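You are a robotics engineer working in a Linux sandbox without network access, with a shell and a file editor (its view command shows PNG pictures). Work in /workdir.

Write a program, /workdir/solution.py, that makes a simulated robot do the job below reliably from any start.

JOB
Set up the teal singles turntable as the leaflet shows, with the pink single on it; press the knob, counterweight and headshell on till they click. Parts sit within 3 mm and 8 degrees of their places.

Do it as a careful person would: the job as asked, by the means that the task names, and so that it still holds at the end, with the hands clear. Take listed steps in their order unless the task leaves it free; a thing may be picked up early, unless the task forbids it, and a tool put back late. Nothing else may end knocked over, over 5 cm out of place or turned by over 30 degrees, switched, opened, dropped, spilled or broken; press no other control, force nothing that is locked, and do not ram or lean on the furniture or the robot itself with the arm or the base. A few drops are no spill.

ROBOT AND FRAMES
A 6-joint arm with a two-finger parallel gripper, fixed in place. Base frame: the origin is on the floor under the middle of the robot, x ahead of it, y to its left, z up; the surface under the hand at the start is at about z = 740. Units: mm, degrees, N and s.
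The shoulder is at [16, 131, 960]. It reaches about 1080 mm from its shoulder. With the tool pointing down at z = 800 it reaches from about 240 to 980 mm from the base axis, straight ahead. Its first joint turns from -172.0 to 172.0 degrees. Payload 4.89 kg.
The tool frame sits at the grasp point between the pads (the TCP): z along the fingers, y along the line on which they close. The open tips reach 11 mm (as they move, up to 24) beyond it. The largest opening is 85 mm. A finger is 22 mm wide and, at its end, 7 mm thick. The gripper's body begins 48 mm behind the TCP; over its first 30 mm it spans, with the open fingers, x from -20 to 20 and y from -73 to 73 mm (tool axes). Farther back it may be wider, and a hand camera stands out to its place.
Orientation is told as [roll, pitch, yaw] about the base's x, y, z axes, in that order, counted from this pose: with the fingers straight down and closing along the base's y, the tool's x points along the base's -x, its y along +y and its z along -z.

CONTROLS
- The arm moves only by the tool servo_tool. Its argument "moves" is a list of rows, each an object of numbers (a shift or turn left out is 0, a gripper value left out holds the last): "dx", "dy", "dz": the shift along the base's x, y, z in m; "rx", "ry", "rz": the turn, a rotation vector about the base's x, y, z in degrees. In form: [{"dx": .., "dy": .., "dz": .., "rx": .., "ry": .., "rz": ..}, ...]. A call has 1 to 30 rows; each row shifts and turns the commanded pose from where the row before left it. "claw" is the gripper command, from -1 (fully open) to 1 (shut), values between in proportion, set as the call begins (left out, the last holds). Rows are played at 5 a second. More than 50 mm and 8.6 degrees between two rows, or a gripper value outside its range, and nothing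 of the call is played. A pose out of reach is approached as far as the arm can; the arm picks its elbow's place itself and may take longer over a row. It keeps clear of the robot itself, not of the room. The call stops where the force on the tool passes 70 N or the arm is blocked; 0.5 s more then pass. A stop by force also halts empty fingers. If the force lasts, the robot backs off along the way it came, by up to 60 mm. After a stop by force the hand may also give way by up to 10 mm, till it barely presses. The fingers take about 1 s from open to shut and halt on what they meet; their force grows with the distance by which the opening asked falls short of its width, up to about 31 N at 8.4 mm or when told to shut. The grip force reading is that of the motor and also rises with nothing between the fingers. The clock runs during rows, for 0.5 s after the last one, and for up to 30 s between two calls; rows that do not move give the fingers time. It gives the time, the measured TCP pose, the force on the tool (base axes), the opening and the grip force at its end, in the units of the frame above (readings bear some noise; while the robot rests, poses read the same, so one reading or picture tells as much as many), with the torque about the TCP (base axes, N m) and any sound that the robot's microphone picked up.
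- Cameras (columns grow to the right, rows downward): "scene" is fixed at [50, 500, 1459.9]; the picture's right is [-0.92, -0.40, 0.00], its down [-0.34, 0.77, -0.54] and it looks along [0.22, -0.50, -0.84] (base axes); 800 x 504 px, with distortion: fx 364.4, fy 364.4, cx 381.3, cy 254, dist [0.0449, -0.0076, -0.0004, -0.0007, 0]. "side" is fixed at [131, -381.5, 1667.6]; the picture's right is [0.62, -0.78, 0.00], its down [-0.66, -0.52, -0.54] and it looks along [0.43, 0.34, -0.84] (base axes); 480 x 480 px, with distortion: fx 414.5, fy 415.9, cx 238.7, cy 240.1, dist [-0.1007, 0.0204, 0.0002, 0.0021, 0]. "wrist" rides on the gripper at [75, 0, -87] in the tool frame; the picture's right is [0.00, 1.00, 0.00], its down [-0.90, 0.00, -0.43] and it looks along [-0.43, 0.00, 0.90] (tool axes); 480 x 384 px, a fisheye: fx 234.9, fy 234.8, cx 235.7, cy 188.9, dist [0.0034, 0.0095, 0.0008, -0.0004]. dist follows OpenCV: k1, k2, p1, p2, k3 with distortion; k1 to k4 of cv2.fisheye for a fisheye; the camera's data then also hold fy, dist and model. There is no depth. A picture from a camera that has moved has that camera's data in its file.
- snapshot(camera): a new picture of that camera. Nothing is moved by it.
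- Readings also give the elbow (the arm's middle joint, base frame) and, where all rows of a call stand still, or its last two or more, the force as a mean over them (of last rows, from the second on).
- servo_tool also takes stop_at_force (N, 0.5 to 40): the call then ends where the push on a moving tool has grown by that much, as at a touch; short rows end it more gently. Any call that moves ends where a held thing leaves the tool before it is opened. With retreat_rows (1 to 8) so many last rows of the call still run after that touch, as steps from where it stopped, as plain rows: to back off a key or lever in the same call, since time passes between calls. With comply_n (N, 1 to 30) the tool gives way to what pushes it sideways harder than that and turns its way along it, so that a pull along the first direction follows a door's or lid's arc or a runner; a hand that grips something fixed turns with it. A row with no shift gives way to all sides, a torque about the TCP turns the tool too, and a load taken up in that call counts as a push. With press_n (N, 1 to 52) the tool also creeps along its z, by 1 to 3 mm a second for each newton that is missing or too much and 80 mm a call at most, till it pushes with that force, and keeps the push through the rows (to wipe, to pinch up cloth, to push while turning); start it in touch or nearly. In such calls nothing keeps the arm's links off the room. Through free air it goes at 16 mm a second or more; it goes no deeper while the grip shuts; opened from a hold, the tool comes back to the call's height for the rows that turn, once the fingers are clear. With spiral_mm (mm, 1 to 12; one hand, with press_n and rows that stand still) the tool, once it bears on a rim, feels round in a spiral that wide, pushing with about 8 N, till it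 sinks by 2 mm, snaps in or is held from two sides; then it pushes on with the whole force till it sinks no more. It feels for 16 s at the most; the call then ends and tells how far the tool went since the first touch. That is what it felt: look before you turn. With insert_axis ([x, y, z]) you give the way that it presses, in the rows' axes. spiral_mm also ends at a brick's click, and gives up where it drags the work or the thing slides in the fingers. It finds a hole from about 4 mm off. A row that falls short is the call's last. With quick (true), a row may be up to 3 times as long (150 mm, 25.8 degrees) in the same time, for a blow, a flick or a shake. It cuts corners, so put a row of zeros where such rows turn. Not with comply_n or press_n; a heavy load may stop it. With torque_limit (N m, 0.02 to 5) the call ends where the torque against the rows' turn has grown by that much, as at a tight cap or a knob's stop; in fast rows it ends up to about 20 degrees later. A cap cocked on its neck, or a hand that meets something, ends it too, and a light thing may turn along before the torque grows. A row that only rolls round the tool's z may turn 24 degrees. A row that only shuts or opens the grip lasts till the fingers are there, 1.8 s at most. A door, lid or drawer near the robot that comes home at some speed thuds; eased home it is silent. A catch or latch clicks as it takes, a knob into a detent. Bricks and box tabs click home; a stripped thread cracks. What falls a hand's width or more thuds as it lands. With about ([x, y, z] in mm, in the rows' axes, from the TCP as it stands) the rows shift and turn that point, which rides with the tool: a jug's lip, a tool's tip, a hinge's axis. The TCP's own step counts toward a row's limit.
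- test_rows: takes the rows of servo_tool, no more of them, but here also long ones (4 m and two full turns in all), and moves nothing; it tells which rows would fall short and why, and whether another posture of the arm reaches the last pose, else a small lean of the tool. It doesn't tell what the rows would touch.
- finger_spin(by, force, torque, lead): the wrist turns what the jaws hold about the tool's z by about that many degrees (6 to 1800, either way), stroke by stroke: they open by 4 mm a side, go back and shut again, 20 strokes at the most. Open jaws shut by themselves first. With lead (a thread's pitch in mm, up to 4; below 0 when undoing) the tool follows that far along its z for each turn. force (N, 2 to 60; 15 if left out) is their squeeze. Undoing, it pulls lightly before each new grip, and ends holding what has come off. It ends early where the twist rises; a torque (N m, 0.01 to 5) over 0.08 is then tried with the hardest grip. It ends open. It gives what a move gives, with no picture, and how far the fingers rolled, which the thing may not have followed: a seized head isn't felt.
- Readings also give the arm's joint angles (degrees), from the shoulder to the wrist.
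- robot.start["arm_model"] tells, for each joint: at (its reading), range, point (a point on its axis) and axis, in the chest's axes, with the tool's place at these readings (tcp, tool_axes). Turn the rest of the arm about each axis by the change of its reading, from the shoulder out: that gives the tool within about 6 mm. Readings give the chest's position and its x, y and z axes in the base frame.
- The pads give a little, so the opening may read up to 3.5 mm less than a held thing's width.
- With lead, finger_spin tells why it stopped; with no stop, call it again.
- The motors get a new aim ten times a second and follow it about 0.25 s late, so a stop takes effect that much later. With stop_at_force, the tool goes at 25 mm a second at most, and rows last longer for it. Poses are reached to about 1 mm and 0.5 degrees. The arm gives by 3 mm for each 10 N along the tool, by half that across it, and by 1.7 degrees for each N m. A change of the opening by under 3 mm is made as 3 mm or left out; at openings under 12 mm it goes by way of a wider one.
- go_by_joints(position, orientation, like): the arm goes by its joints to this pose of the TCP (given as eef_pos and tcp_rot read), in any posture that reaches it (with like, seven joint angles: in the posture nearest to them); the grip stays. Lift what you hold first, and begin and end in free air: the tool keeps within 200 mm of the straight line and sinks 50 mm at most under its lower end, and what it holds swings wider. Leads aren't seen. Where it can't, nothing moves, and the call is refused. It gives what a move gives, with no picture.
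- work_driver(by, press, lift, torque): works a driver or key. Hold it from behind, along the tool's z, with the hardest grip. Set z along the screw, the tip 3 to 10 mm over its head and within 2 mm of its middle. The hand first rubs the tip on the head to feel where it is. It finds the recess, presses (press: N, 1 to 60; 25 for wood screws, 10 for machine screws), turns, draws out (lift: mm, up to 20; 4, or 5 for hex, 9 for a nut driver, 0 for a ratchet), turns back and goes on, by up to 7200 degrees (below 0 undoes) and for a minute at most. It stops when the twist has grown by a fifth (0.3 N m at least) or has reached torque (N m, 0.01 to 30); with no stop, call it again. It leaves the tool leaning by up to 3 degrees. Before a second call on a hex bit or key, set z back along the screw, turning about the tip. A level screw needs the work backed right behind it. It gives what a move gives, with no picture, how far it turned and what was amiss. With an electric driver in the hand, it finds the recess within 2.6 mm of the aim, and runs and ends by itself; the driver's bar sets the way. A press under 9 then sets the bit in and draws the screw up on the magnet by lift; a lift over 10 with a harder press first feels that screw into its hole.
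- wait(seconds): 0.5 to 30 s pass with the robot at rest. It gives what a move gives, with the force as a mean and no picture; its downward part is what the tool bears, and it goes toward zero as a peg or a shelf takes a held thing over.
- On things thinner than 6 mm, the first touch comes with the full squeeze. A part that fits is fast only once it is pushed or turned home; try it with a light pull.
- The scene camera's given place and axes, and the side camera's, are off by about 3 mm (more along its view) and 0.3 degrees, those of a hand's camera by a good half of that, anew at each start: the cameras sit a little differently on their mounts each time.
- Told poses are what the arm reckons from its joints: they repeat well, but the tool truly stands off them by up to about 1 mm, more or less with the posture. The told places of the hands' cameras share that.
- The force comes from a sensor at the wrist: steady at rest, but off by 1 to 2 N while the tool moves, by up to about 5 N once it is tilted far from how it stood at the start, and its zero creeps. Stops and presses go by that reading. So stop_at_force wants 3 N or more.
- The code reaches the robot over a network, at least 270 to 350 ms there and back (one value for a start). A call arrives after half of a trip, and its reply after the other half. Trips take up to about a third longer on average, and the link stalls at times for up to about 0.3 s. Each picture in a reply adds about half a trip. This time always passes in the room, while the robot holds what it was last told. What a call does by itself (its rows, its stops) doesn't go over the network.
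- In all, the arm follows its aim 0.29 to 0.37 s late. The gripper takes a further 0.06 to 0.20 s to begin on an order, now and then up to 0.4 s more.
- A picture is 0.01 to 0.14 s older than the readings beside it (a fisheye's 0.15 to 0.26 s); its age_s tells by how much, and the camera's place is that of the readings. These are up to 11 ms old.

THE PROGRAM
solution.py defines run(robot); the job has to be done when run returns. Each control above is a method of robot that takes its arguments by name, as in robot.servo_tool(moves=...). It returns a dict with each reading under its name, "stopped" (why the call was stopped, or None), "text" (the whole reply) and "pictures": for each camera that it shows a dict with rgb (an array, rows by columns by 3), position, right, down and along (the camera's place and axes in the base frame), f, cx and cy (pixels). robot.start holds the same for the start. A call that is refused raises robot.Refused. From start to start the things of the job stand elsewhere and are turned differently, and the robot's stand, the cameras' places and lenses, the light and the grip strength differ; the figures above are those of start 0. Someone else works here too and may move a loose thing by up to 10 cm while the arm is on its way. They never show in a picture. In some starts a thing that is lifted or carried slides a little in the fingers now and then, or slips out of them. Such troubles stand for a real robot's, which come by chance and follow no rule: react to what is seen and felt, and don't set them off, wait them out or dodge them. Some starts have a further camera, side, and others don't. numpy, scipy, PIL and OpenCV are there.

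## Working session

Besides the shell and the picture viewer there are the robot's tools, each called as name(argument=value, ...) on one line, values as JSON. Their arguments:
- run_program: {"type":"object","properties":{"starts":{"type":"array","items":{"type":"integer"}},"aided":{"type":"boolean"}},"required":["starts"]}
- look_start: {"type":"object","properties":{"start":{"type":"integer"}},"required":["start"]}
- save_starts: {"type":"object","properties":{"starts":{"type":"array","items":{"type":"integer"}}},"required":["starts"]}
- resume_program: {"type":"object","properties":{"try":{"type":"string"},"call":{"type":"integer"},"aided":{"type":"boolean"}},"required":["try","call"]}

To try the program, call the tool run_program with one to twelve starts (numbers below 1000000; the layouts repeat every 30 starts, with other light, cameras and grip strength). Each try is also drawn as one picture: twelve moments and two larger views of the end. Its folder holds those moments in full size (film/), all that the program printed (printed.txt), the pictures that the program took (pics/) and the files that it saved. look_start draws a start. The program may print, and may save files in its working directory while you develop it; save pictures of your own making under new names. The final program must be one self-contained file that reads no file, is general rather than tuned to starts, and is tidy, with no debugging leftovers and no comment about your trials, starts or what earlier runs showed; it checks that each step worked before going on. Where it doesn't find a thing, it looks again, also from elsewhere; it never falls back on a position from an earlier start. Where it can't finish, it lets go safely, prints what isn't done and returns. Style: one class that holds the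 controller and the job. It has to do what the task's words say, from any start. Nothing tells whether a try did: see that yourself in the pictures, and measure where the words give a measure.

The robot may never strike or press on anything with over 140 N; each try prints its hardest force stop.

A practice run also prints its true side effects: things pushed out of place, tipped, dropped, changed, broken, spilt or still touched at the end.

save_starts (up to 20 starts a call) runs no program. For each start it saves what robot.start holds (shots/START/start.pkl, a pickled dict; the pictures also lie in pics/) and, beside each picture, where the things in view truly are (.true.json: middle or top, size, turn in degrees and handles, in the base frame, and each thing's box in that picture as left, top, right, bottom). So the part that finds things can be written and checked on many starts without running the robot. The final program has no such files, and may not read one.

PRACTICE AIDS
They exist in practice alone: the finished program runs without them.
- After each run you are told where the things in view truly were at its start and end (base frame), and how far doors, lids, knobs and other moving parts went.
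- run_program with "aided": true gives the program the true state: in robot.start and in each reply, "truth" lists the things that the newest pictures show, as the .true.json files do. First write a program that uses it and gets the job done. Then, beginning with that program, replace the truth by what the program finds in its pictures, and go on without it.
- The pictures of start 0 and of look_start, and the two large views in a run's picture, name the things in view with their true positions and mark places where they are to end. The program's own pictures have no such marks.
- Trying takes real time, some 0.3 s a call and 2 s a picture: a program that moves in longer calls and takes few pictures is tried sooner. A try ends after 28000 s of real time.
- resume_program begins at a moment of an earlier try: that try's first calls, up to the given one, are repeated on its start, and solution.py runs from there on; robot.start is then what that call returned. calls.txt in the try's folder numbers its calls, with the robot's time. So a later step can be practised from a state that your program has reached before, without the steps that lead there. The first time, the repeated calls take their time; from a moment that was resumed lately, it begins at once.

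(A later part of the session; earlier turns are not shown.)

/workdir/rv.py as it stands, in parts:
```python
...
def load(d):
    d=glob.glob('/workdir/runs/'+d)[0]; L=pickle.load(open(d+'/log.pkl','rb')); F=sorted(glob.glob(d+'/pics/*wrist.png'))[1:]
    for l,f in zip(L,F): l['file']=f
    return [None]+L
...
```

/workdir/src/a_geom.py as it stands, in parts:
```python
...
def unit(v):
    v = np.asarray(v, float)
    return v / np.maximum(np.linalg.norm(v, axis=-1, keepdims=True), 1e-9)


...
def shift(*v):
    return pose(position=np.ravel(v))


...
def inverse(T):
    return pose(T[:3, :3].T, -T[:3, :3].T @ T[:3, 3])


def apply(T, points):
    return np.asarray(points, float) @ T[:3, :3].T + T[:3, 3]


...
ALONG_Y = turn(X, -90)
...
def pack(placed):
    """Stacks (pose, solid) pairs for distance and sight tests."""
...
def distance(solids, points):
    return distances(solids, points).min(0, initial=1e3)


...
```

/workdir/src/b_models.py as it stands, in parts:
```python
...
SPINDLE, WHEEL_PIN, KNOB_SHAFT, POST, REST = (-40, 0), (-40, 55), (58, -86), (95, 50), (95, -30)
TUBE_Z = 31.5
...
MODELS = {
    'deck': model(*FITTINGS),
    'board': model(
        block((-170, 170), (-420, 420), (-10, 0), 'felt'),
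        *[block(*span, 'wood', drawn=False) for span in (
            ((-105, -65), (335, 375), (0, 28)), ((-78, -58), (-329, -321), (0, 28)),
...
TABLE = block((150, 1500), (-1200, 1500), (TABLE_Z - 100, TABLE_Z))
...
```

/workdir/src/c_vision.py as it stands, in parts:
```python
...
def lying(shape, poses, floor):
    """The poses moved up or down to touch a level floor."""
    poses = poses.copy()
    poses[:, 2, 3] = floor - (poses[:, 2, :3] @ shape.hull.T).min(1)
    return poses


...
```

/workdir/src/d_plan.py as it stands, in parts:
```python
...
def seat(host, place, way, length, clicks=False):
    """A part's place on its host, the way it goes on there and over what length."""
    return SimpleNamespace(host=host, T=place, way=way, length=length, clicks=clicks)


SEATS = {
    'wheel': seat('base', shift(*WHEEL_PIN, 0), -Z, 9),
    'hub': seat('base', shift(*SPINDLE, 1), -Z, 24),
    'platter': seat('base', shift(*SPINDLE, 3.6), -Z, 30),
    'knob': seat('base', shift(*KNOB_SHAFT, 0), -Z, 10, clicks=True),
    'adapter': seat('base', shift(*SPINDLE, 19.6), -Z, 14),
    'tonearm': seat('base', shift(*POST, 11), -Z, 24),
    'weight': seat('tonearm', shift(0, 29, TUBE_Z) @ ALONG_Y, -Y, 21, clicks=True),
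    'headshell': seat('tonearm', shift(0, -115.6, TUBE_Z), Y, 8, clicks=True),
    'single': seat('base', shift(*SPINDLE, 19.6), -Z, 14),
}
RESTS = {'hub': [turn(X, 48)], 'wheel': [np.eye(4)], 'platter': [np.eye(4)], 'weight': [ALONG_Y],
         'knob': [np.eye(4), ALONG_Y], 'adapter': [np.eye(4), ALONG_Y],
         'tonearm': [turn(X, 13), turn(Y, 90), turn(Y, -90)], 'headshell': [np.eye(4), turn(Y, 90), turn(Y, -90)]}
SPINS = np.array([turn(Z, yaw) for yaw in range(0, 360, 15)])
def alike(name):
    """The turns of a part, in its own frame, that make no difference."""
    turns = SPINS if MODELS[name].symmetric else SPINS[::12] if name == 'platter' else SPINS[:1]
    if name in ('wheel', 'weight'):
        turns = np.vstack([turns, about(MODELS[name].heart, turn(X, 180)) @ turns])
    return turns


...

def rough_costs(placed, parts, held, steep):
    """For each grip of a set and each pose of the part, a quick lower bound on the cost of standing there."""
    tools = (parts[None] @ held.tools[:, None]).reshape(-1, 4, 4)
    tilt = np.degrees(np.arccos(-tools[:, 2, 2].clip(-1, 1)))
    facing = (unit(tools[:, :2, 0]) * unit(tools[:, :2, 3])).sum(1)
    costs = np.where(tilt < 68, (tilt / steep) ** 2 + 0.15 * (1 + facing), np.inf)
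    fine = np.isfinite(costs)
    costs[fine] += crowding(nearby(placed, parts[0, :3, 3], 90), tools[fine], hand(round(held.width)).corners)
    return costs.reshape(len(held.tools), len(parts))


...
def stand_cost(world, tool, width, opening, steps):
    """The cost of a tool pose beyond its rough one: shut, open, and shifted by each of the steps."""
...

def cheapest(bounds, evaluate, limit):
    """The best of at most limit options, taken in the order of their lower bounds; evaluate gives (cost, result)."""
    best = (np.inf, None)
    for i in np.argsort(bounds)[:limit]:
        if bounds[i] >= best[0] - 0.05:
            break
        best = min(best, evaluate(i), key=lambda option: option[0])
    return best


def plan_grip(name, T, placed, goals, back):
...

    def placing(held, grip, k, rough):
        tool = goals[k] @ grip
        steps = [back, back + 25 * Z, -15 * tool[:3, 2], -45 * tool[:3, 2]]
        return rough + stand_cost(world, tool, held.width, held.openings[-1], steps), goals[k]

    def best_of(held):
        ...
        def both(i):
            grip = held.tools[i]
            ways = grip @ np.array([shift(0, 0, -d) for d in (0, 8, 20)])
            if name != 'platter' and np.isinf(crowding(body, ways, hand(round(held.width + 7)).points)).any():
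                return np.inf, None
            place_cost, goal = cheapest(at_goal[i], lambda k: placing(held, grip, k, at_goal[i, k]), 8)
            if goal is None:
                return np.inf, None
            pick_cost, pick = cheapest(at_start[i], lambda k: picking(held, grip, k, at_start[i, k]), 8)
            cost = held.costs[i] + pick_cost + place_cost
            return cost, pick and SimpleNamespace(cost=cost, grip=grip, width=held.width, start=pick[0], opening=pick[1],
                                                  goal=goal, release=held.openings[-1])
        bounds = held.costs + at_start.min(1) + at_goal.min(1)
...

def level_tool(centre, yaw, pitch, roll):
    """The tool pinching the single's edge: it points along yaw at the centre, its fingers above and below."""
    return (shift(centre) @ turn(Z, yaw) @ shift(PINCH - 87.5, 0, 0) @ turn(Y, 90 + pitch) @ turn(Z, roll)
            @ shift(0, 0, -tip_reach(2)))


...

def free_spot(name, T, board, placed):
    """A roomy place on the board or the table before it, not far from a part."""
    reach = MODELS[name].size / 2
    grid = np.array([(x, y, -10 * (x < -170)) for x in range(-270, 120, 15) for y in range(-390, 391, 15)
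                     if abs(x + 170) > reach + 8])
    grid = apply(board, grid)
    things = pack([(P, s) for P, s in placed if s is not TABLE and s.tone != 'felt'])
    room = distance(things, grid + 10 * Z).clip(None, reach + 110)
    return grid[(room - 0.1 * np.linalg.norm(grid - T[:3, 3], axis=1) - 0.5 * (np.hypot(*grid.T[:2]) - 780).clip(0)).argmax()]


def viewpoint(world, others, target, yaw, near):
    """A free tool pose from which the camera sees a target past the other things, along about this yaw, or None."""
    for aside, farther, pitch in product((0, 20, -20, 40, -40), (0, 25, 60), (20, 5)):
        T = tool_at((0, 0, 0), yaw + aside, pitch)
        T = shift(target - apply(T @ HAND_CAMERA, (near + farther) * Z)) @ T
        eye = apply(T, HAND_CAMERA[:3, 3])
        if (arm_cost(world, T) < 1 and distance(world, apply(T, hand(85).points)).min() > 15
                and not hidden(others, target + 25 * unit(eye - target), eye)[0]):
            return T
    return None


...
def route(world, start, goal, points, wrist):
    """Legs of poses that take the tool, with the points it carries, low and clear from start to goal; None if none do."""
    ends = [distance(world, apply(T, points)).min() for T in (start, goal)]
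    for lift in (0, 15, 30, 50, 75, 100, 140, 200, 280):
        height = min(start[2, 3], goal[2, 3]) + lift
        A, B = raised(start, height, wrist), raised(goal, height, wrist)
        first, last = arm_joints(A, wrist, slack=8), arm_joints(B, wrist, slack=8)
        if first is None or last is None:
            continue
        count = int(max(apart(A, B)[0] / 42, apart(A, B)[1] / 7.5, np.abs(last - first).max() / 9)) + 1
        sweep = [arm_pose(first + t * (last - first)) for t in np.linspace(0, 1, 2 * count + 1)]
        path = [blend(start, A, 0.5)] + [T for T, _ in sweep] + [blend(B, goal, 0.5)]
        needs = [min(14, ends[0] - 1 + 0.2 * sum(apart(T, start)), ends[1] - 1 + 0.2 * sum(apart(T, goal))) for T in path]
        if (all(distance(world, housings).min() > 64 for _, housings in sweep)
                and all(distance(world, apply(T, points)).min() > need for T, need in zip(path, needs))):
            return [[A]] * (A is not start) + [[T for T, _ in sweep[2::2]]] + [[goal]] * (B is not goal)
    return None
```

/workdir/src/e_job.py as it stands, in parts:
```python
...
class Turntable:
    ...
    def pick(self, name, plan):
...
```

View /workdir/start0/pics/000_scene.png

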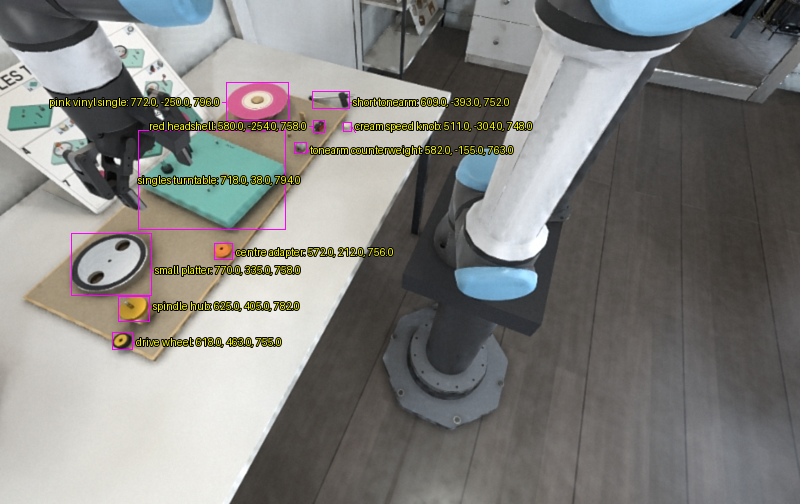

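```bash
cd /workdir && cat tab.py; cat data.py | head -40; ls shots | tr '\n' ' '; python - <<'E'
import json,glob,os
rows={}
for d in sorted(glob.glob('shots/*'),key=lambda s:int(s.split('/')[1])):
    s=int(d.split('/')[1])
    if s>=30: continue
    th={}
    for f in glob.glob(d+'/pics/*.true.json'):
        j=json.load(open(f))
        for t in (j['things'] if isinstance(j,dict) else j): th[t['name']]=t
    g=lambda k:[t for n,t in th.items() if k in n]
    out=[f'{s:2d}']
    for k in ('singles turntable','hub','wheel','knob','short tonearm','headshell','counterweight','vinyl','platter'):
        t=g(k)
        if not t: out.append(k[:4]+' -'); continue
        t=t[0]; c=t.get('centre') or t.get('middle')
        out.append(f"{k[:3]} {c[0]:.0f},{c[1]:.0f},{c[2]:.0f} t{t.get('tilt')}"+(f" y{t.get('turn',t.get('yaw'))}" if k in('singles turntable','counterweight') else ''))
    print('|'.join(out))
E
```

```text
import json,glob,pickle
T={}
for s in range(40):
    d={}
    for f in glob.glob(f'shots/{s}/pics/*.true.json'):
        for t in json.load(open(f))['things']: d[t['name']]=t
    T[s]=d
names=sorted({n for d in T.values() for n in d})
print(names)
for n in names:
    print(n)
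    for s in range(30):
        t=T[s].get(n)
        if t: print('  ',s,[int(x) for x in t['centre']],[int(x) for x in t['size']],t['yaw'],t['tilt'],t['foot_top_z'],{k:v for k,v in t.items() if k not in('name','centre','size','yaw','tilt','foot_top_z','box')} or '')
from dev import *
NAMES={'singles turntable':'base','spindle hub':'hub','drive wheel':'wheel','small platter':'platter','centre adapter':'adapter','pink vinyl single':'single','short tonearm':'tonearm','red headshell':'headshell','tonearm counterweight':'weight','cream speed knob':'knob'}
RUNS=sorted(glob.glob('/workdir/runs/00[78]_*'))
def loadrun(d):
    log=pickle.load(open(d+'/log.pkl','rb')); F=sorted(glob.glob(d+'/pics/*wrist.png'))[1:]
    assert len(F)==len(log)
    for l,f in zip(log,F): l['file']=f; l['tag']=NAMES.get(l['tag'],l['tag']); l['truth']={NAMES.get(k,k):v for k,v in l['truth'].items()}
    return log
0 1 10 11 12 13 14 15 16 17 18 19 2 20 21 22 23 24 25 26 27 28 29 3 30 31 32 33 34 35 36 37 38 39 4 5 6 7 8 9  0|sin 718,38,794 t0 y-5.0|hub 625,405,782 t0|whe 618,463,755 t0|kno 511,-304,748 t0|sho 609,-393,752 t13|hea 580,-254,758 t90|cou 582,-155,763 t90 y0.0|vin 772,-250,796 t0|pla 770,335,758 t0
 1|sin 753,47,794 t0 y177.0|hub 697,545,763 t59|whe 560,342,745 t0|kno 692,-281,758 t0|sho 678,-154,762 t13|hea 630,-204,758 t90|cou 632,-105,763 t90 y0.0|vin 822,-200,796 t0|pla 820,385,758 t0
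 2|sin 840,50,794 t0 y-90.0|hub 775,405,782 t0|whe 719,322,755 t0|kno 677,-185,748 t0|sho 730,-393,759 t19|hea 730,-254,758 t90|cou 732,-155,763 t90 y0.0|vin 922,-250,796 t0|pla 920,335,758 t0
 3|sin 738,-84,794 t0 y91.0|hub 675,305,782 t0|whe 570,214,745 t0|kno 566,-322,748 t0|sho 692,-337,770 t0|hea 630,-354,758 t90|cou 632,-255,763 t90 y0.0|vin 822,-350,796 t0|pla 820,235,758 t0
 4|sin 773,78,794 t0 y95.0|hub 671,451,778 t0|whe 665,330,755 t0|kno 684,-352,758 t0|sho 692,-237,770 t0|hea 630,-254,758 t90|cou 632,-155,763 t90 y0.0|vin 822,-250,796 t0|pla 820,335,758 t0
 5|sin 742,24,794 t0 y-98.0|hub 622,495,763 t59|whe 544,414,755 t0|kno 515,-184,748 t0|sho 652,-300,762 t13|hea 580,-254,758 t90|cou 582,-155,763 t90 y0.0|vin 772,-250,796 t0|pla 770,335,758 t0
 6|sin 740,52,794 t0 y-90.0|hub 684,452,771 t47|whe 613,431,755 t0|kno 659,-360,758 t0|sho 676,-201,771 t1|hea 630,-252,758 t90|cou 632,-153,763 t90 y0.0|vin 822,-248,796 t0|pla 819,337,758 t0
 7|sin 824,-26,794 t0 y175.0|hub 748,428,768 t0|whe 664,300,755 t0|kno 721,-456,748 t0|sho 742,-287,770 t0|hea 680,-304,758 t90|cou 682,-205,763 t90 y0.0|vin 872,-300,796 t0|pla 870,285,758 t0
 8|sin 713,132,794 t0 y89.0|hub 624,524,768 t0|whe 571,422,755 t0|kno 624,-141,758 t0|sho 644,-352,749 t90|hea 577,-206,758 t90|cou 580,-107,763 t90 y0.0|vin 770,-203,796 t0|pla 770,382,758 t0
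 9|sin 740,-50,794 t0 y-90.0|hub 675,305,782 t0|whe 641,358,755 t0|kno 709,-493,748 t0|sho 692,-337,770 t0|hea 630,-354,758 t90|cou 632,-255,763 t90 y0.0|vin 822,-350,796 t0|pla 820,235,758 t0
10|sin 770,-13,794 t0 y102.0|hub 675,355,782 t0|whe 643,419,755 t0|kno 580,-378,753 t36|sho 683,-456,749 t90|hea 630,-304,758 t90|cou 632,-205,763 t90 y0.0|vin 822,-300,796 t0|pla 820,285,758 t0
11|sin 640,-50,794 t0 y-90.0|hub 586,354,771 t47|whe 513,305,755 t0|kno 465,-282,748 t0|sho 580,-341,764 t11|hea 530,-354,758 t90|cou 532,-255,763 t90 y0.0|vin 722,-350,796 t0|pla 720,235,758 t0
12|sin 640,50,794 t0 y-90.0|hub 589,457,778 t0|whe 486,364,753 t39|kno 565,-333,758 t0|sho 594,-167,762 t13|hea 530,-254,758 t90|cou 532,-155,763 t90 y0.0|vin 722,-250,796 t0|pla 720,335,758 t0
13|sin 769,-90,794 t0 y107.0|hub 675,255,782 t0|whe 606,239,755 t0|kno 577,-449,748 t0|sho 676,-344,762 t13|hea 630,-404,758 t90|cou 632,-305,763 t90 y0.0|vin 822,-400,796 t0|pla 820,185,758 t0
14|sin 840,0,794 t0 y-90.0|hub 788,403,778 t0|whe 681,278,751 t26|kno 675,-242,748 t0|sho 796,-465,757 t17|hea 730,-304,758 t90|cou 732,-205,763 t90 y0.0|vin 922,-300,796 t0|pla 920,285,758 t0
15|sin 840,50,794 t0 y-90.0|hub 777,505,761 t136|whe 630,354,745 t0|kno 674,-363,748 t0|sho 772,-386,749 t90|hea 730,-254,758 t90|cou 732,-155,763 t90 y0.0|vin 922,-250,796 t0|pla 920,335,758 t0
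16|sin 698,-79,794 t0 y90.0|hub 625,305,782 t0|whe 543,340,755 t0|kno 552,-484,748 t0|sho 513,-332,749 t90|hea 580,-354,758 t90|cou 582,-255,763 t90 y0.0|vin 772,-350,796 t0|pla 770,235,758 t0
17|sin 640,50,794 t0 y-90.0|hub 586,452,771 t47|whe 532,346,755 t0|kno 535,-380,753 t33|sho 619,-372,755 t8|hea 530,-254,758 t90|cou 532,-155,763 t90 y0.0|vin 722,-250,796 t0|pla 720,335,758 t0
18|sin 830,-69,794 t0 y174.0|hub 739,301,771 t47|whe 632,176,751 t27|kno 745,-538,748 t0|sho 642,-581,752 t13|hea 680,-404,758 t90|cou 682,-305,763 t90 y0.0|vin 872,-400,796 t0|pla 870,185,758 t0
19|sin 813,114,794 t0 y-93.0|hub 725,455,782 t0|whe 635,439,753 t37|kno 629,-223,753 t32|sho 742,-187,770 t0|hea 680,-204,758 t90|cou 682,-105,763 t90 y0.0|vin 872,-200,796 t0|pla 870,385,758 t0
20|sin 790,-100,794 t0 y-90.0|hub 725,255,782 t0|whe 613,187,745 t0|kno 700,-552,748 t0|sho 776,-527,759 t19|hea 680,-404,758 t90|cou 682,-305,763 t90 y0.0|vin 872,-400,796 t0|pla 870,185,758 t0
21|sin 740,100,794 t0 y-90.0|hub 676,543,761 t47|whe 586,387,753 t37|kno 580,-230,753 t34|sho 594,-135,762 t13|hea 630,-204,758 t90|cou 632,-105,763 t90 y0.0|vin 822,-200,796 t0|pla 820,385,758 t0
22|sin 731,26,794 t0 y-99.0|hub 624,425,768 t0|whe 615,280,755 t0|kno 579,-247,758 t0|sho 686,-474,752 t13|hea 580,-304,758 t90|cou 582,-205,763 t90 y0.0|vin 772,-300,796 t0|pla 770,285,758 t0
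23|sin 735,-56,794 t0 y-89.0|hub 631,404,778 t0|whe 542,376,755 t0|kno 521,-377,748 t0|sho 506,-446,752 t13|hea 580,-304,758 t90|cou 582,-205,763 t90 y0.0|vin 772,-300,796 t0|pla 770,285,758 t0
24|sin 795,-53,794 t0 y-2.0|hub 725,355,782 t0|whe 714,426,752 t33|kno 616,-277,751 t90|sho 775,-441,752 t13|hea 680,-304,758 t90|cou 682,-205,763 t90 y0.0|vin 872,-300,796 t0|pla 870,285,758 t0
25|sin 790,50,794 t0 y-90.0|hub 728,452,771 t47|whe 659,391,755 t0|kno 631,-266,753 t38|sho 626,-411,752 t13|hea 680,-254,758 t90|cou 682,-155,763 t90 y0.0|vin 872,-250,796 t0|pla 870,335,758 t0
26|sin 767,-23,794 t0 y-179.0|hub 681,354,771 t47|whe 611,293,755 t0|kno 579,-399,753 t33|sho 710,-335,762 t13|hea 630,-354,758 t90|cou 632,-255,763 t90 y0.0|vin 822,-350,796 t0|pla 820,235,758 t0
27|sin 703,45,794 t0 y151.0|hub 625,405,782 t0|whe 550,435,755 t0|kno 518,-269,748 t0|sho 647,-209,762 t13|hea 580,-254,758 t90|cou 582,-155,763 t90 y0.0|vin 772,-250,796 t0|pla 770,335,758 t0
28|sin 886,43,794 t0 y84.0|hub 809,472,768 t0|whe 717,358,755 t0|kno 742,-392,748 t0|sho 609,-378,752 t13|hea 718,-260,758 t90|cou 721,-161,763 t90 y0.0|vin 910,-257,796 t0|pla 913,328,758 t0
29|sin 685,-50,794 t0 y-90.0|hub 632,368,778 t0|whe 557,224,755 t0|kno 517,-360,751 t90|sho 635,-336,770 t0|hea 572,-353,758 t90|cou 575,-254,763 t90 y0.0|vin 765,-350,796 t0|pla 768,235,758 t0
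```

```bash
cd /workdir && cat runs/012_start0/log.txt | cut -c1-210 | tail -75; grep -h -i "heard" -r runs/*/calls.txt | head -5 | cut -c1-300; head -5 runs/012_start0/calls.txt | cut -c1-300
```

```text
18   weight p6 at [ 582.3 -157.1  763.9] tilt 90 s0.9 t0.32 e0.27 1.0/0.28 1.0/0.36 1.0/0.27 0.6/0.20 0.0/0.00 err [ 0.3 -2.1  0.9] tt90
63 mount [ 1.91 -2.14  0.69] [-0.2  -0.06  0.01]
63   base p10 at [717.5  38.3 794.7] tilt 0 s3.2 t0.82 e0.42 0.9/0.42 0.9/0.48 0.9/0.47 0.9/0.39 err [-0.5  0.3  0.7] tt0
79   wheel p13 at [617.3 463.  754.8] tilt 0 s2.1 t0.32 e0.55 1.0/0.59 0.5/0.57 1.0/0.61 err [-0.7 -0.  -0.2] tt0
79 plan wheel 2.1 w30 tilts [0, 0]
89   confirm wheel p14 by [-0.2 -0.2 -0. ] [ 0. -0. -0.] t0.26 e0.54 sh1.00
99   gap 29.9 for 30 force [-0.7, -0.2, 0.2] off [-0.5 -0.   0.4]
105   hold wheel p15 by [-0.4  0.2  0.1] [0.  0.3 0. ] t0.31 e0.43 sh1.00
105   confirm base p15 by [-0.1 -0.5  0. ] [ 0. -0.  0.] e0.58 n236
113   short -0.4 off [-0.3  0.  -0.4] [-0.7, 0.0, 0.0] 
127   wheel p18 at [682.3  96.1 794.7] tilt 0 s2.2 t0.16 e0.56 1.0/0.59 1.0/0.58 1.0/0.60 err [-0.7  0.1 -0.3] tt0
127 == wheel misfit [1.  0.1] [ 0.2  0.2 -1. ]
140   hub p21 at [624.4 404.8 783.1] tilt 0 s3.0 t0.71 e0.49 1.0/0.53 1.0/0.46 1.0/0.59 err [-0.6 -0.2  1.1] tt0
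140 plan hub 0.6 w6.8 tilts [0, 0]
150   confirm hub p22 by [-0.4 -0.   0. ] [ 0. -0. -0.] t0.70 e0.39 sh0.98
160   gap 6.7 for 6.8 force [-1.5, 0.3, -0.4] off [ 0.7 -0.5  0.8]
165   hold hub p23 by [0.4 0.  0.1] [-0.  -0.2 -0. ] t0.31 e0.33 sh0.64
165   confirm base p23 by [-0.4  0.3 -0. ] [-0.  -0.   0.1] e0.61 n179
176    stopped: stopped in row 24: the force on the tool changed by as much as was asked; the commanded pose now lies on the row's line, as far along as the tool got [-1.0, 0.2, -0.2]
176   short 1.3 off [0.2 0.  1.3] [-1.0, 0.2, -0.2] 
191   hub p26 at [678.1  41.4 796.8] tilt 0 s2.4 t0.36 e0.49 1.0/0.52 1.0/0.54 1.0/0.49 err [-0.9  0.4  0.8] tt0
191 == hub misfit [1.2 0.2] [1.1 0.2 0.5]
202   platter p29 at [769.3 335.3 757.7] tilt 0 s2.8 t0.76 e0.50 1.0/0.53 1.0/0.54 1.0/0.53 err [-0.7  0.3 -0.3] tt0
202 plan platter 0.3 w55 tilts [0, 0]
208   confirm platter p30 by [-0.3 -0.2  0.1] [-0.  -0.   0.1] t0.73 e0.46 sh0.94
219   gap 54.8 for 55 force [-1.3, 0.6, -0.1] off [0.6 0.4 0.4]
224   hold platter p31 by [ 0.6  0.2 -0. ] [ 0.1 -0.4 -0.1] t0.66 e0.42 sh0.86
224   confirm base p31 by [ 0.5 -0.3  0. ] [ 0.  -0.  -0.1] e0.51 n153
236    stopped: stopped in row 29: the force on the tool changed by as much as was asked; the commanded pose now lies on the row's line, as far along as the tool got [-1.1, 0.3, -2.8]
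236   short -0.2 off [-0.4 -0.2 -0.2] [-1.1, 0.3, -2.8] 
253   platter p34 at [677.1  41.4 801.7] tilt 0 s2.8 t0.63 e0.55 1.0/0.57 1.0/0.61 1.0/0.59 err [-0.9  0.4 -0.3] tt0
253 == platter misfit [0.9 0.4] [-0.5  0.4 -0.6]
267   knob p37 at [ 511.  -303.6  747.4] tilt 2 s1.4 t0.45 e0.35 1.0/0.38 1.0/0.33 1.0/0.41 err [-0.   0.4 -0.6] tt0
267 plan knob 1.0 w22 tilts [2, 0]
274   confirm knob p38 by [-0.4  0.2 -0. ] [ 0. -0.  0.] t0.26 e0.36 sh1.00
281   gap 22.0 for 22 force [-1.2, -0.1, -1.0] off [ 0.2 -0.1  0.1]
286   hold knob p39 by [ 0.1 -0.1  0.1] [ 0.   0.1 -0. ] t0.48 e0.31 sh1.00
286   confirm base p39 by [-0.2  0.2  0.1] [ 0.  -0.   0.1] e0.50 n367
292   short 0.4 off [ 0.  -0.2  0.4] [-1.6, 0.5, 3.7] 
293   pressed 8 0.2 off [ 0.1 -0.2  0.2] [-3.1, 0.9, 7.8]
295   pressed 12 -0.0 off [ 0.2 -0.1 -0. ] [-3.9, 1.3, 12.1]
296   pressed 16 -0.9 off [ 0.1  0.1 -0.9] [-4.0, 2.6, 13.3] heard: snap
313   knob p42 at [768.3 -52.2 798.1] tilt 1 s2.3 t0.35 e0.53 1.0/0.62 1.0/0.57 1.0/0.52 err [-0.7  0.8  0.1] tt0
313 == knob misfit [0.8 0.8] [ 0.2  0.4 -0.7]
329   adapter p45 at [571.4 212.  756.2] tilt 0 s3.6 t0.83 e0.55 1.0/0.60 1.0/0.60 1.0/0.58 err [-0.6  0.   0.2] tt0
329 plan adapter 3.0 w37.4 tilts [0, 0]
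337   confirm adapter p46 by [-0.4  0.1  0. ] [ 0. -0. -0.] t0.79 e0.46 sh1.00
348   gap 37.1 for 37.4 force [-0.7, -0.1, 0.0] off [-0.1  0.2  0.5]
352   hold adapter p47 by [-0.4  0.1  0.1] [ 0.   0.3 -0. ] t0.49 e0.44 sh1.00
352   confirm base p47 by [-0.1 -0.3  0.1] [ 0.  0. -0.] e0.53 n261
358   short -0.4 off [-0.2  0.2 -0.4] [-1.1, 0.3, 3.2] 
373   adapter p50 at [677.4  41.3 815.8] tilt 0 s3.4 t0.63 e0.58 1.0/0.62 1.0/0.59 1.0/0.64 err [-0.6  0.3 -0.2] tt0
373 == adapter misfit [1.2 0.4] [ 0.   0.4 -1.2]
387   tonearm p53 at [ 608.9 -392.5  751.8] tilt 13 s2.4 t0.47 e0.38 0.9/0.42 1.0/0.41 1.0/0.40 err [-0.1  0.5 -0.2] tt13
387 plan tonearm 0.6 w21.0 tilts [3, 10]
398   confirm tonearm p54 by [ 0.1  0.  -0. ] [ 0.  -0.  -0.3] t0.26 e0.33 sh1.00
408   gap 22.0 for 21.0 force [-0.8, -0.1, 0.3] off [ 0.6 -0.3 -0. ]
416   hold tonearm p55 by [ 0.1  0.1 -0.2] [ 0.1 -0.2 -0.2] t0.19 e0.29 sh1.00
416   confirm base p55 by [0.3 0.4 0.1] [-0.  0.  0.] e0.51 n512
426   short -0.9 off [ 0.  -0.3 -0.9] [-0.9, -0.3, 1.8] 
440   tonearm p58 at [812.8  38.3 821.6] tilt 0 s1.7 t-0.03 e0.40 1.0/0.42 1.0/0.41 1.0/0.47 err [-0.2  0.3 -0.4] tt0
440 == tonearm misfit [0.7 0.4] [ 0.1  0.  -0.7]
454   weight p61 at [ 581.3 -154.9  762.7] tilt 90 s2.0 t0.81 e0.34 1.0/0.42 1.0/0.31 1.0/0.36 err [-0.7  0.1 -0.3] tt90
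454 plan weight 0.7 w25.6 tilts [0, 0]
463   confirm weight p62 by [ 0.3  0.5 -0. ] [-0.  0. -0.] t0.34 e0.28 sh1.00
474   gap 26.1 for 25.6 force [0.2, 0.2, -0.1] off [-0.5 -0.1 -0.1]
483   hold weight p63 by [ 0.   0.1 -0.2] [-0.   0.4 -0. ] t-0.21 e0.43 sh1.00
483   confirm tonearm p63 by [-0.4 -0.7  0. ] [ 0.  -0.  -0.2] t0.41 e0.37 sh0.68
493    stopped: stopped in row 22: the force on the tool changed by as much as was asked; the commanded pose now lies on the row's line, as far along as the tool got [-0.5, 0.9, -1.0] heard: snap
493   short 0.6 off [0.4 0.5 0.9] [-0.5, 0.9, -1.0]  heard: snap
510   weight p66 at [819.  110.2 832.2] tilt 92 s0.6 t-0.18 e0.37 1.0/0.35 1.0/0.32 0.9/0.53 err [-1.   0.2  0.2] tt93
521   weight p69 at [819.1 110.2 831.9] tilt 92 s1.0 t-0.20 e0.43 0.9/0.57 0.9/0.51 1.0/0.32 err [-0.9  0.2 -0.1] tt93
548   weight p76 at [ 869.1 -604.   751.9] tilt 114 s-0.3 t0.12 e0.11 1.0/0.12 1.0/0.12 err [  49.1 -714.   -80.1] tt93
553   weight p78 at [ 850.8 -608.3  742.8] tilt 44 s0.5 t0.18 e0.28 1.0/0.10 1.0/0.51 err [  30.8 -718.3  -89.2] tt93
594   weight p86 at [ 821.3 -591.2  757.9] tilt 42 s0.7 t0.27 e0.43 0.0/0.00 1.0/0.51 0.0/0.00 err [   1.3 -701.2  -74.1] tt93
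1 2.6 s servo_tool
2 2.9 s snapshot
3 6.9 s servo_tool
4 7.2 s snapshot
5 9.8 s servo_tool
```

```bash
cd /workdir && cat runs/013_start1/log.txt | cut -c1-250 | tail -50; cat x2.py; ls runs/013_start1; cat runs/013_start1/printed.txt | head -30 | cut -c1-400
```

```text
473   headshell p3 at [ 629.8 -204.4  758.6] tilt 2 s2.4 t0.67 e0.48 1.0/0.51 1.0/0.52 1.0/0.51 err [-0.2 -0.4  0.6] tt90
473 plan headshell 0.5 w15.8 tilts [2, 1]
484   confirm headshell p4 by [-0.2  0.1  0. ] [ 0.  -0.   0.1] t0.73 e0.41 sh1.00
495   gap 16.0 for 15.8 force [-0.1, -0.9, 1.1] off [0.3 0.2 0.4]
504   hold headshell p5 by [0.4 0.3 0.1] [ 0.   0.3 -0. ] t0.51 e0.29 sh1.00
504   confirm tonearm p5 by [-0.3 -0.4  0. ] [ 0.  -0.  -0.1] t0.55 e0.29 sh0.34
512   short 0.4 off [-0.2  0.4  0.1] [1.7, 4.5, 3.2]  heard: snap
530   headshell p8 at [661.5 132.5 829.6] tilt 2 s1.7 t0.50 e0.45 1.0/0.46 0.9/0.46 0.8/0.56 err [0.5 0.5 0.6] tt90
530 == headshell misfit [1.1 1.5] [-0.2 -0.9  0.3]
543   tonearm p11 at [657.6  43.8 821.8] tilt 1 s2.5 t0.20 e0.45 1.0/0.47 1.0/0.46 1.0/0.50 err [ 0.6 -0.2 -0.2] tt0
543   confirm base p12 by [-0.1 -0.5 -0. ] [-0.   0.  -0.1] e0.56 n815
552    stopped: stopped in row 29: the force on the tool passed its limit at 70 N (the readings are from after the stop); the commanded pose is now the measured one [0.8, -0.3, 1.5]
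552 the arm stopped: stopped in row 29: the force on the tool passed its limit at 70 N (the readings are from after the stop); the commanded pose is now the measured one
579   weight p16 at [ 632.  -105.   763.1] tilt 91 s1.9 t0.45 e0.41 1.0/0.39 1.0/0.47 1.0/0.46 err [ 0.  -0.   0.1] tt90
579 plan weight 0.8 w25.6 tilts [1, 1]
589   confirm weight p17 by [-0.1  0.2 -0. ] [0.  0.  0.1] t0.31 e0.35 sh1.00
598   gap 26.1 for 25.6 force [0.5, -0.3, 1.6] off [0.1 0.2 0.1]
601   hold weight p18 by [-0.1  0.2 -0.2] [0.  0.9 0. ] t-0.52 e0.52 sh1.00
601   confirm tonearm p18 by [1.2 0.4 0. ] [-0.   0.   0.5] t0.40 e0.38 sh0.67
611   short -0.3 off [-0.9  0.3  0.5] [0.7, -4.8, 0.8]  heard: snap
626   weight p21 at [654.6 -27.3 833.1] tilt 90 s1.9 t0.19 e0.51 0.9/0.59 1.0/0.48 1.0/0.57 err [ 0.6 -0.3  0.1] tt90
626 == weight misfit [1.1 1.1] [1.  0.3 0.3]
636   tonearm p24 at [658.2  44.2 822. ] tilt 1 s1.9 t0.22 e0.41 0.8/0.47 0.9/0.46 0.9/0.41 err [0.2 0.2 0. ] tt0
636   confirm base p25 by [0.4 0.3 0. ] [-0.   0.  -0.2] e0.48 n823
652   single p28 at [ 822.3 -200.   796.2] tilt 0 s4.1 t0.85 e0.75 1.0/0.80 1.0/0.79 1.0/0.80 err [0.3 0.  0.2] tt0
652 plan single namespace(pick=namespace(cost=np.float64(1.135004916333055), yaw=60, pitch=8, wrist=1, roll=90), place=namespace(cost=np.float64(0.9027579039218462), yaw=80, pitch=9, wrist=1, roll=90), cost=np.float64(2.287762820254901))
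662   confirm single p29 by [0.5 1.  0.1] [-0.  0.  0.] t0.63 e0.58 sh0.86
676   gap 2.3 force [-0.9, -0.4, 3.4] off [ 0.4 -0.1 -0. ]
678   gap 2.0 force [-0.9, -0.3, 2.4]
682   hold single p32 by [0.  0.5 0. ] [ 0.3 -0.  -0.4] t0.18 e0.49 sh1.00
688   gap 2.3 force [-0.6, -0.2, 3.6] off [0.3 0.1 0.7]
708   single p37 at [792.9  45.  811. ] tilt 0 s3.8 t0.80 e0.73 1.0/0.76 1.0/0.78 1.0/0.78 err [-0.1 -0.  -0. ] tt0
708 == single misfit [0.1 0.1] [-0.1  0.   0. ]
def experiment(j):
    j.locate('weight')
    T=j.where['weight']; W=pack(j.placed())
    for yaw in (-90,90,0):
      for pitch,d,off in ((0,110,30),(-15,100,40),(-25,100,55)):
        for far in range(0,80,6):
          P=tool_at((0,0,0),yaw,pitch); P=P@turn(Z,0); P=shift(T[:3,3]-apply(P@HAND_CAMERA,(0,0,d+far-20)))@P
          if distance(W,apply(P,hand(85).points)).min()>7 and arm_cost(W,P)<2: j.travel(P); j.look(); j.log(yaw,pitch,d+far-20,len(j.pictures)); break
    B=j.where['board']
    for y in (120,0,-120):
      for z in (120,):
        t=apply(B,(186+z*.5/.87*1.0+30,y,z))
        P=tool_at((0,0,0),0,45); P=shift(t-apply(P@HAND_CAMERA,(0,0,230)))@P
        if distance(W,apply(P,hand(85).points)).min()>7 and arm_cost(W,P)<2: j.travel(P); j.look(); j.log('leaf',len(j.pictures))
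calls.txt
film
film.png
log.pkl
log.txt
pics
printed.txt
solution.py
```

```bash
cd /workdir && rm -rf src_v2 && cp -r src src_v2 && python - <<'E'
import re
p='src/d_plan.py'; s=open(p).read()
s=s.replace("""    'weight': seat('tonearm', shift(0, 29, TUBE_Z) @ ALONG_Y, -Y, 21, clicks=True),
    'headshell': seat('tonearm', shift(0, -115.6, TUBE_Z), Y, 8, clicks=True),
""","""    'headshell': seat('tonearm', shift(0, -115.6, TUBE_Z), Y, 8, clicks=True),
    'weight': seat('tonearm', shift(0, 29, TUBE_Z) @ ALONG_Y, -Y, 21, clicks=True),
""")
s=s.replace("'wheel': seat('base', shift(*WHEEL_PIN, 0), -Z, 9)","'wheel': seat('base', shift(*WHEEL_PIN, -0.3), -Z, 9)")
s=s.replace("'knob': seat('base', shift(*KNOB_SHAFT, 0), -Z, 10, clicks=True)","'knob': seat('base', shift(*KNOB_SHAFT, -0.3), -Z, 10, clicks=True)")
s=s.replace("'adapter': seat('base', shift(*SPINDLE, 19.6), -Z, 14)","'adapter': seat('base', shift(*SPINDLE, 19.2), -Z, 14)")
s=s.replace("""    if name in ('wheel', 'weight'):
        turns""","""    if name == 'wheel':
        turns""")
s=s.replace("""def rough_costs(placed, parts, held, steep):
    \"\"\"For each grip of a set and each pose of the part, a quick lower bound on the cost of standing there.\"\"\"
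    tools = (parts[None] @ held.tools[:, None]).reshape(-1, 4, 4)
    tilt = np.degrees(np.arccos(-tools[:, 2, 2].clip(-1, 1)))
    facing = (unit(tools[:, :2, 0]) * unit(tools[:, :2, 3])).sum(1)
    costs = np.where(tilt < 68, (tilt / steep) ** 2 + 0.15 * (1 + facing), np.inf)
""","""def lean_costs(tools, steep):
    \"\"\"For each tool pose a cost that grows as it leans or turns its camera away from the robot.\"\"\"
    tilt = np.degrees(np.arccos(-tools[:, 2, 2].clip(-1, 1)))
    facing = (unit(tools[:, :2, 0]) * unit(tools[:, :2, 3])).sum(1)
    return np.where(tilt < 68, (tilt / steep) ** 2 + 0.15 * (1 + facing), np.inf)


def rough_costs(placed, parts, held, steep):
    \"\"\"For each grip of a set and each pose of the part, a quick lower bound on the cost of standing there.\"\"\"
    tools = (parts[None] @ held.tools[:, None]).reshape(-1, 4, 4)
    costs = lean_costs(tools, steep)
""")
s=s.replace("""def cheapest(bounds""","""def place_cost(world, tool, width, opening, back):
    return stand_cost(world, tool, width, opening, [back, back + 25 * Z, -15 * tool[:3, 2], -45 * tool[:3, 2]])


def cheapest(bounds""")
s=s.replace("""    def placing(held, grip, k, rough):
        tool = goals[k] @ grip
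        steps = [back, back + 25 * Z, -15 * tool[:3, 2], -45 * tool[:3, 2]]
        return rough + stand_cost(world, tool, held.width, held.openings[-1], steps), goals[k]
""","""    def placing(held, grip, k, rough):
        return rough + place_cost(world, goals[k] @ grip, held.width, held.openings[-1], back), goals[k]
""")
s=s.replace("place_cost, goal = cheapest(at_goal[i]","goal_cost, goal = cheapest(at_goal[i]").replace("pick_cost + place_cost","pick_cost + goal_cost")
s=s.replace("""start=pick[0], opening=pick[1],
                                                  goal=goal, release=held.openings[-1])""","""start=pick[0], opening=pick[1],
                                                  release=held.openings[-1])""")
s=s.replace("""def level_tool(""","""def plan_place(held, placed, goals, back):
    \"\"\"Of the goal poses the best one for a part that is in the hand already; None if the grip suits none.\"\"\"
    world, tools = pack(placed), goals @ inverse(held.T)
    world.half -= 1
    leans = lean_costs(tools, 35)
    return cheapest(leans, lambda k: (leans[k] + place_cost(world, tools[k], held.width, held.release, back), goals[k]), 48)[1]


def level_tool(""")
a=s.index("def free_spot"); b=s.index("def viewpoint")
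s=s[:a]+'''def rests(name, T, board, placed):
    """For each way in which a part can lie, its poses at a roomy spot on the board or the table before it."""
    shape = MODELS[name]
    reach = shape.size / 2
    grid = apply(board, [(x, y, -10 * (x < -170)) for x in range(-270, 120, 15) for y in range(-390, 391, 15)
                         if abs(x + 170) > reach + 8])
    things = pack([(P, s) for P, s in placed if s is not TABLE and s.tone != 'felt'])
    room = distance(things, grid + 10 * Z).clip(None, reach + 110)
    spot = grid[(room - 0.1 * np.linalg.norm(grid - T[:3, 3], axis=1) - 0.5 * (np.hypot(*grid.T[:2]) - 780).clip(0)).argmax()]
    spins = alike(name)[::3] if shape.symmetric else alike(name)
    return [lying(shape, np.vstack([shift(spot) @ yaw @ rest @ shift(-shape.middle) @ spins for yaw in SPINS[::2]]), spot[2])
            for rest in RESTS[name]]


'''+s[b:]
s=s.replace("""    for lift in (0, 15, 30, 50, 75, 100, 140, 200, 280):""","""    for lift in (0, 15, 30, 50, 75, 100, 140, 200, 280) if ends[1] > 0 else ():""")
open(p,'w').write(s)
E
sed -n 1,45p src/d_plan.py | head -5; cat t12.py
```

```text
# ---------------------------------------------------------------- where the parts go

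def seat(host, place, way, length, clicks=False):
from data import *
from multiprocessing import Pool
def placed_of(W,skip):
    P=[(T,s) for n,T in W.items() if n!=skip for s in MODELS[n].bulk]
    return P+[(W['board'],LEAFLET),(W['board'],CLUTTER),(np.eye(4),TABLE)]
def one(k):
  W,mount=pickle.load(open(RUNS[k]+'/GT.pkl','rb')); o=RUNS[k][-2:]; T0=time.time()
  for n,s in SEATS.items():
    if n=='single':
      p=plan_pinch(W[n],placed_of(W,n),apply(W['base'],(-40,0,27)))
      o+=f" |sin by{heading(W['base'][:3,0]):.0f} "+(f"{p.cost:.1f} r{p.roll} {p.yaws} p{p.pitch} {p.wrists} l{p.lift}" if p else 'NONE'); continue
    goal=W[s.host]@s.T; back=-(W[s.host][:3,:3]@s.way)*(s.length+8)
    p=plan_grip(n,W[n],placed_of(W,n),goal@alike(n),back)
    if p is None: o+=f' |{n[:3]} NONE'
    else: o+=f" |{n[:3]} {p.cost:.1f} w{p.width:.0f}"+''.join(f" {angle_between((T@p.grip)[:3,2],-Z):.0f}" for T in (p.start,p.goal))
    W[n]=goal
  return o+f" {time.time()-T0:.0f}s"
if __name__=='__main__':
  for o in Pool(2).imap(one,[int(a) for a in sys.argv[1:]] or range(len(RUNS))): print(o)
```

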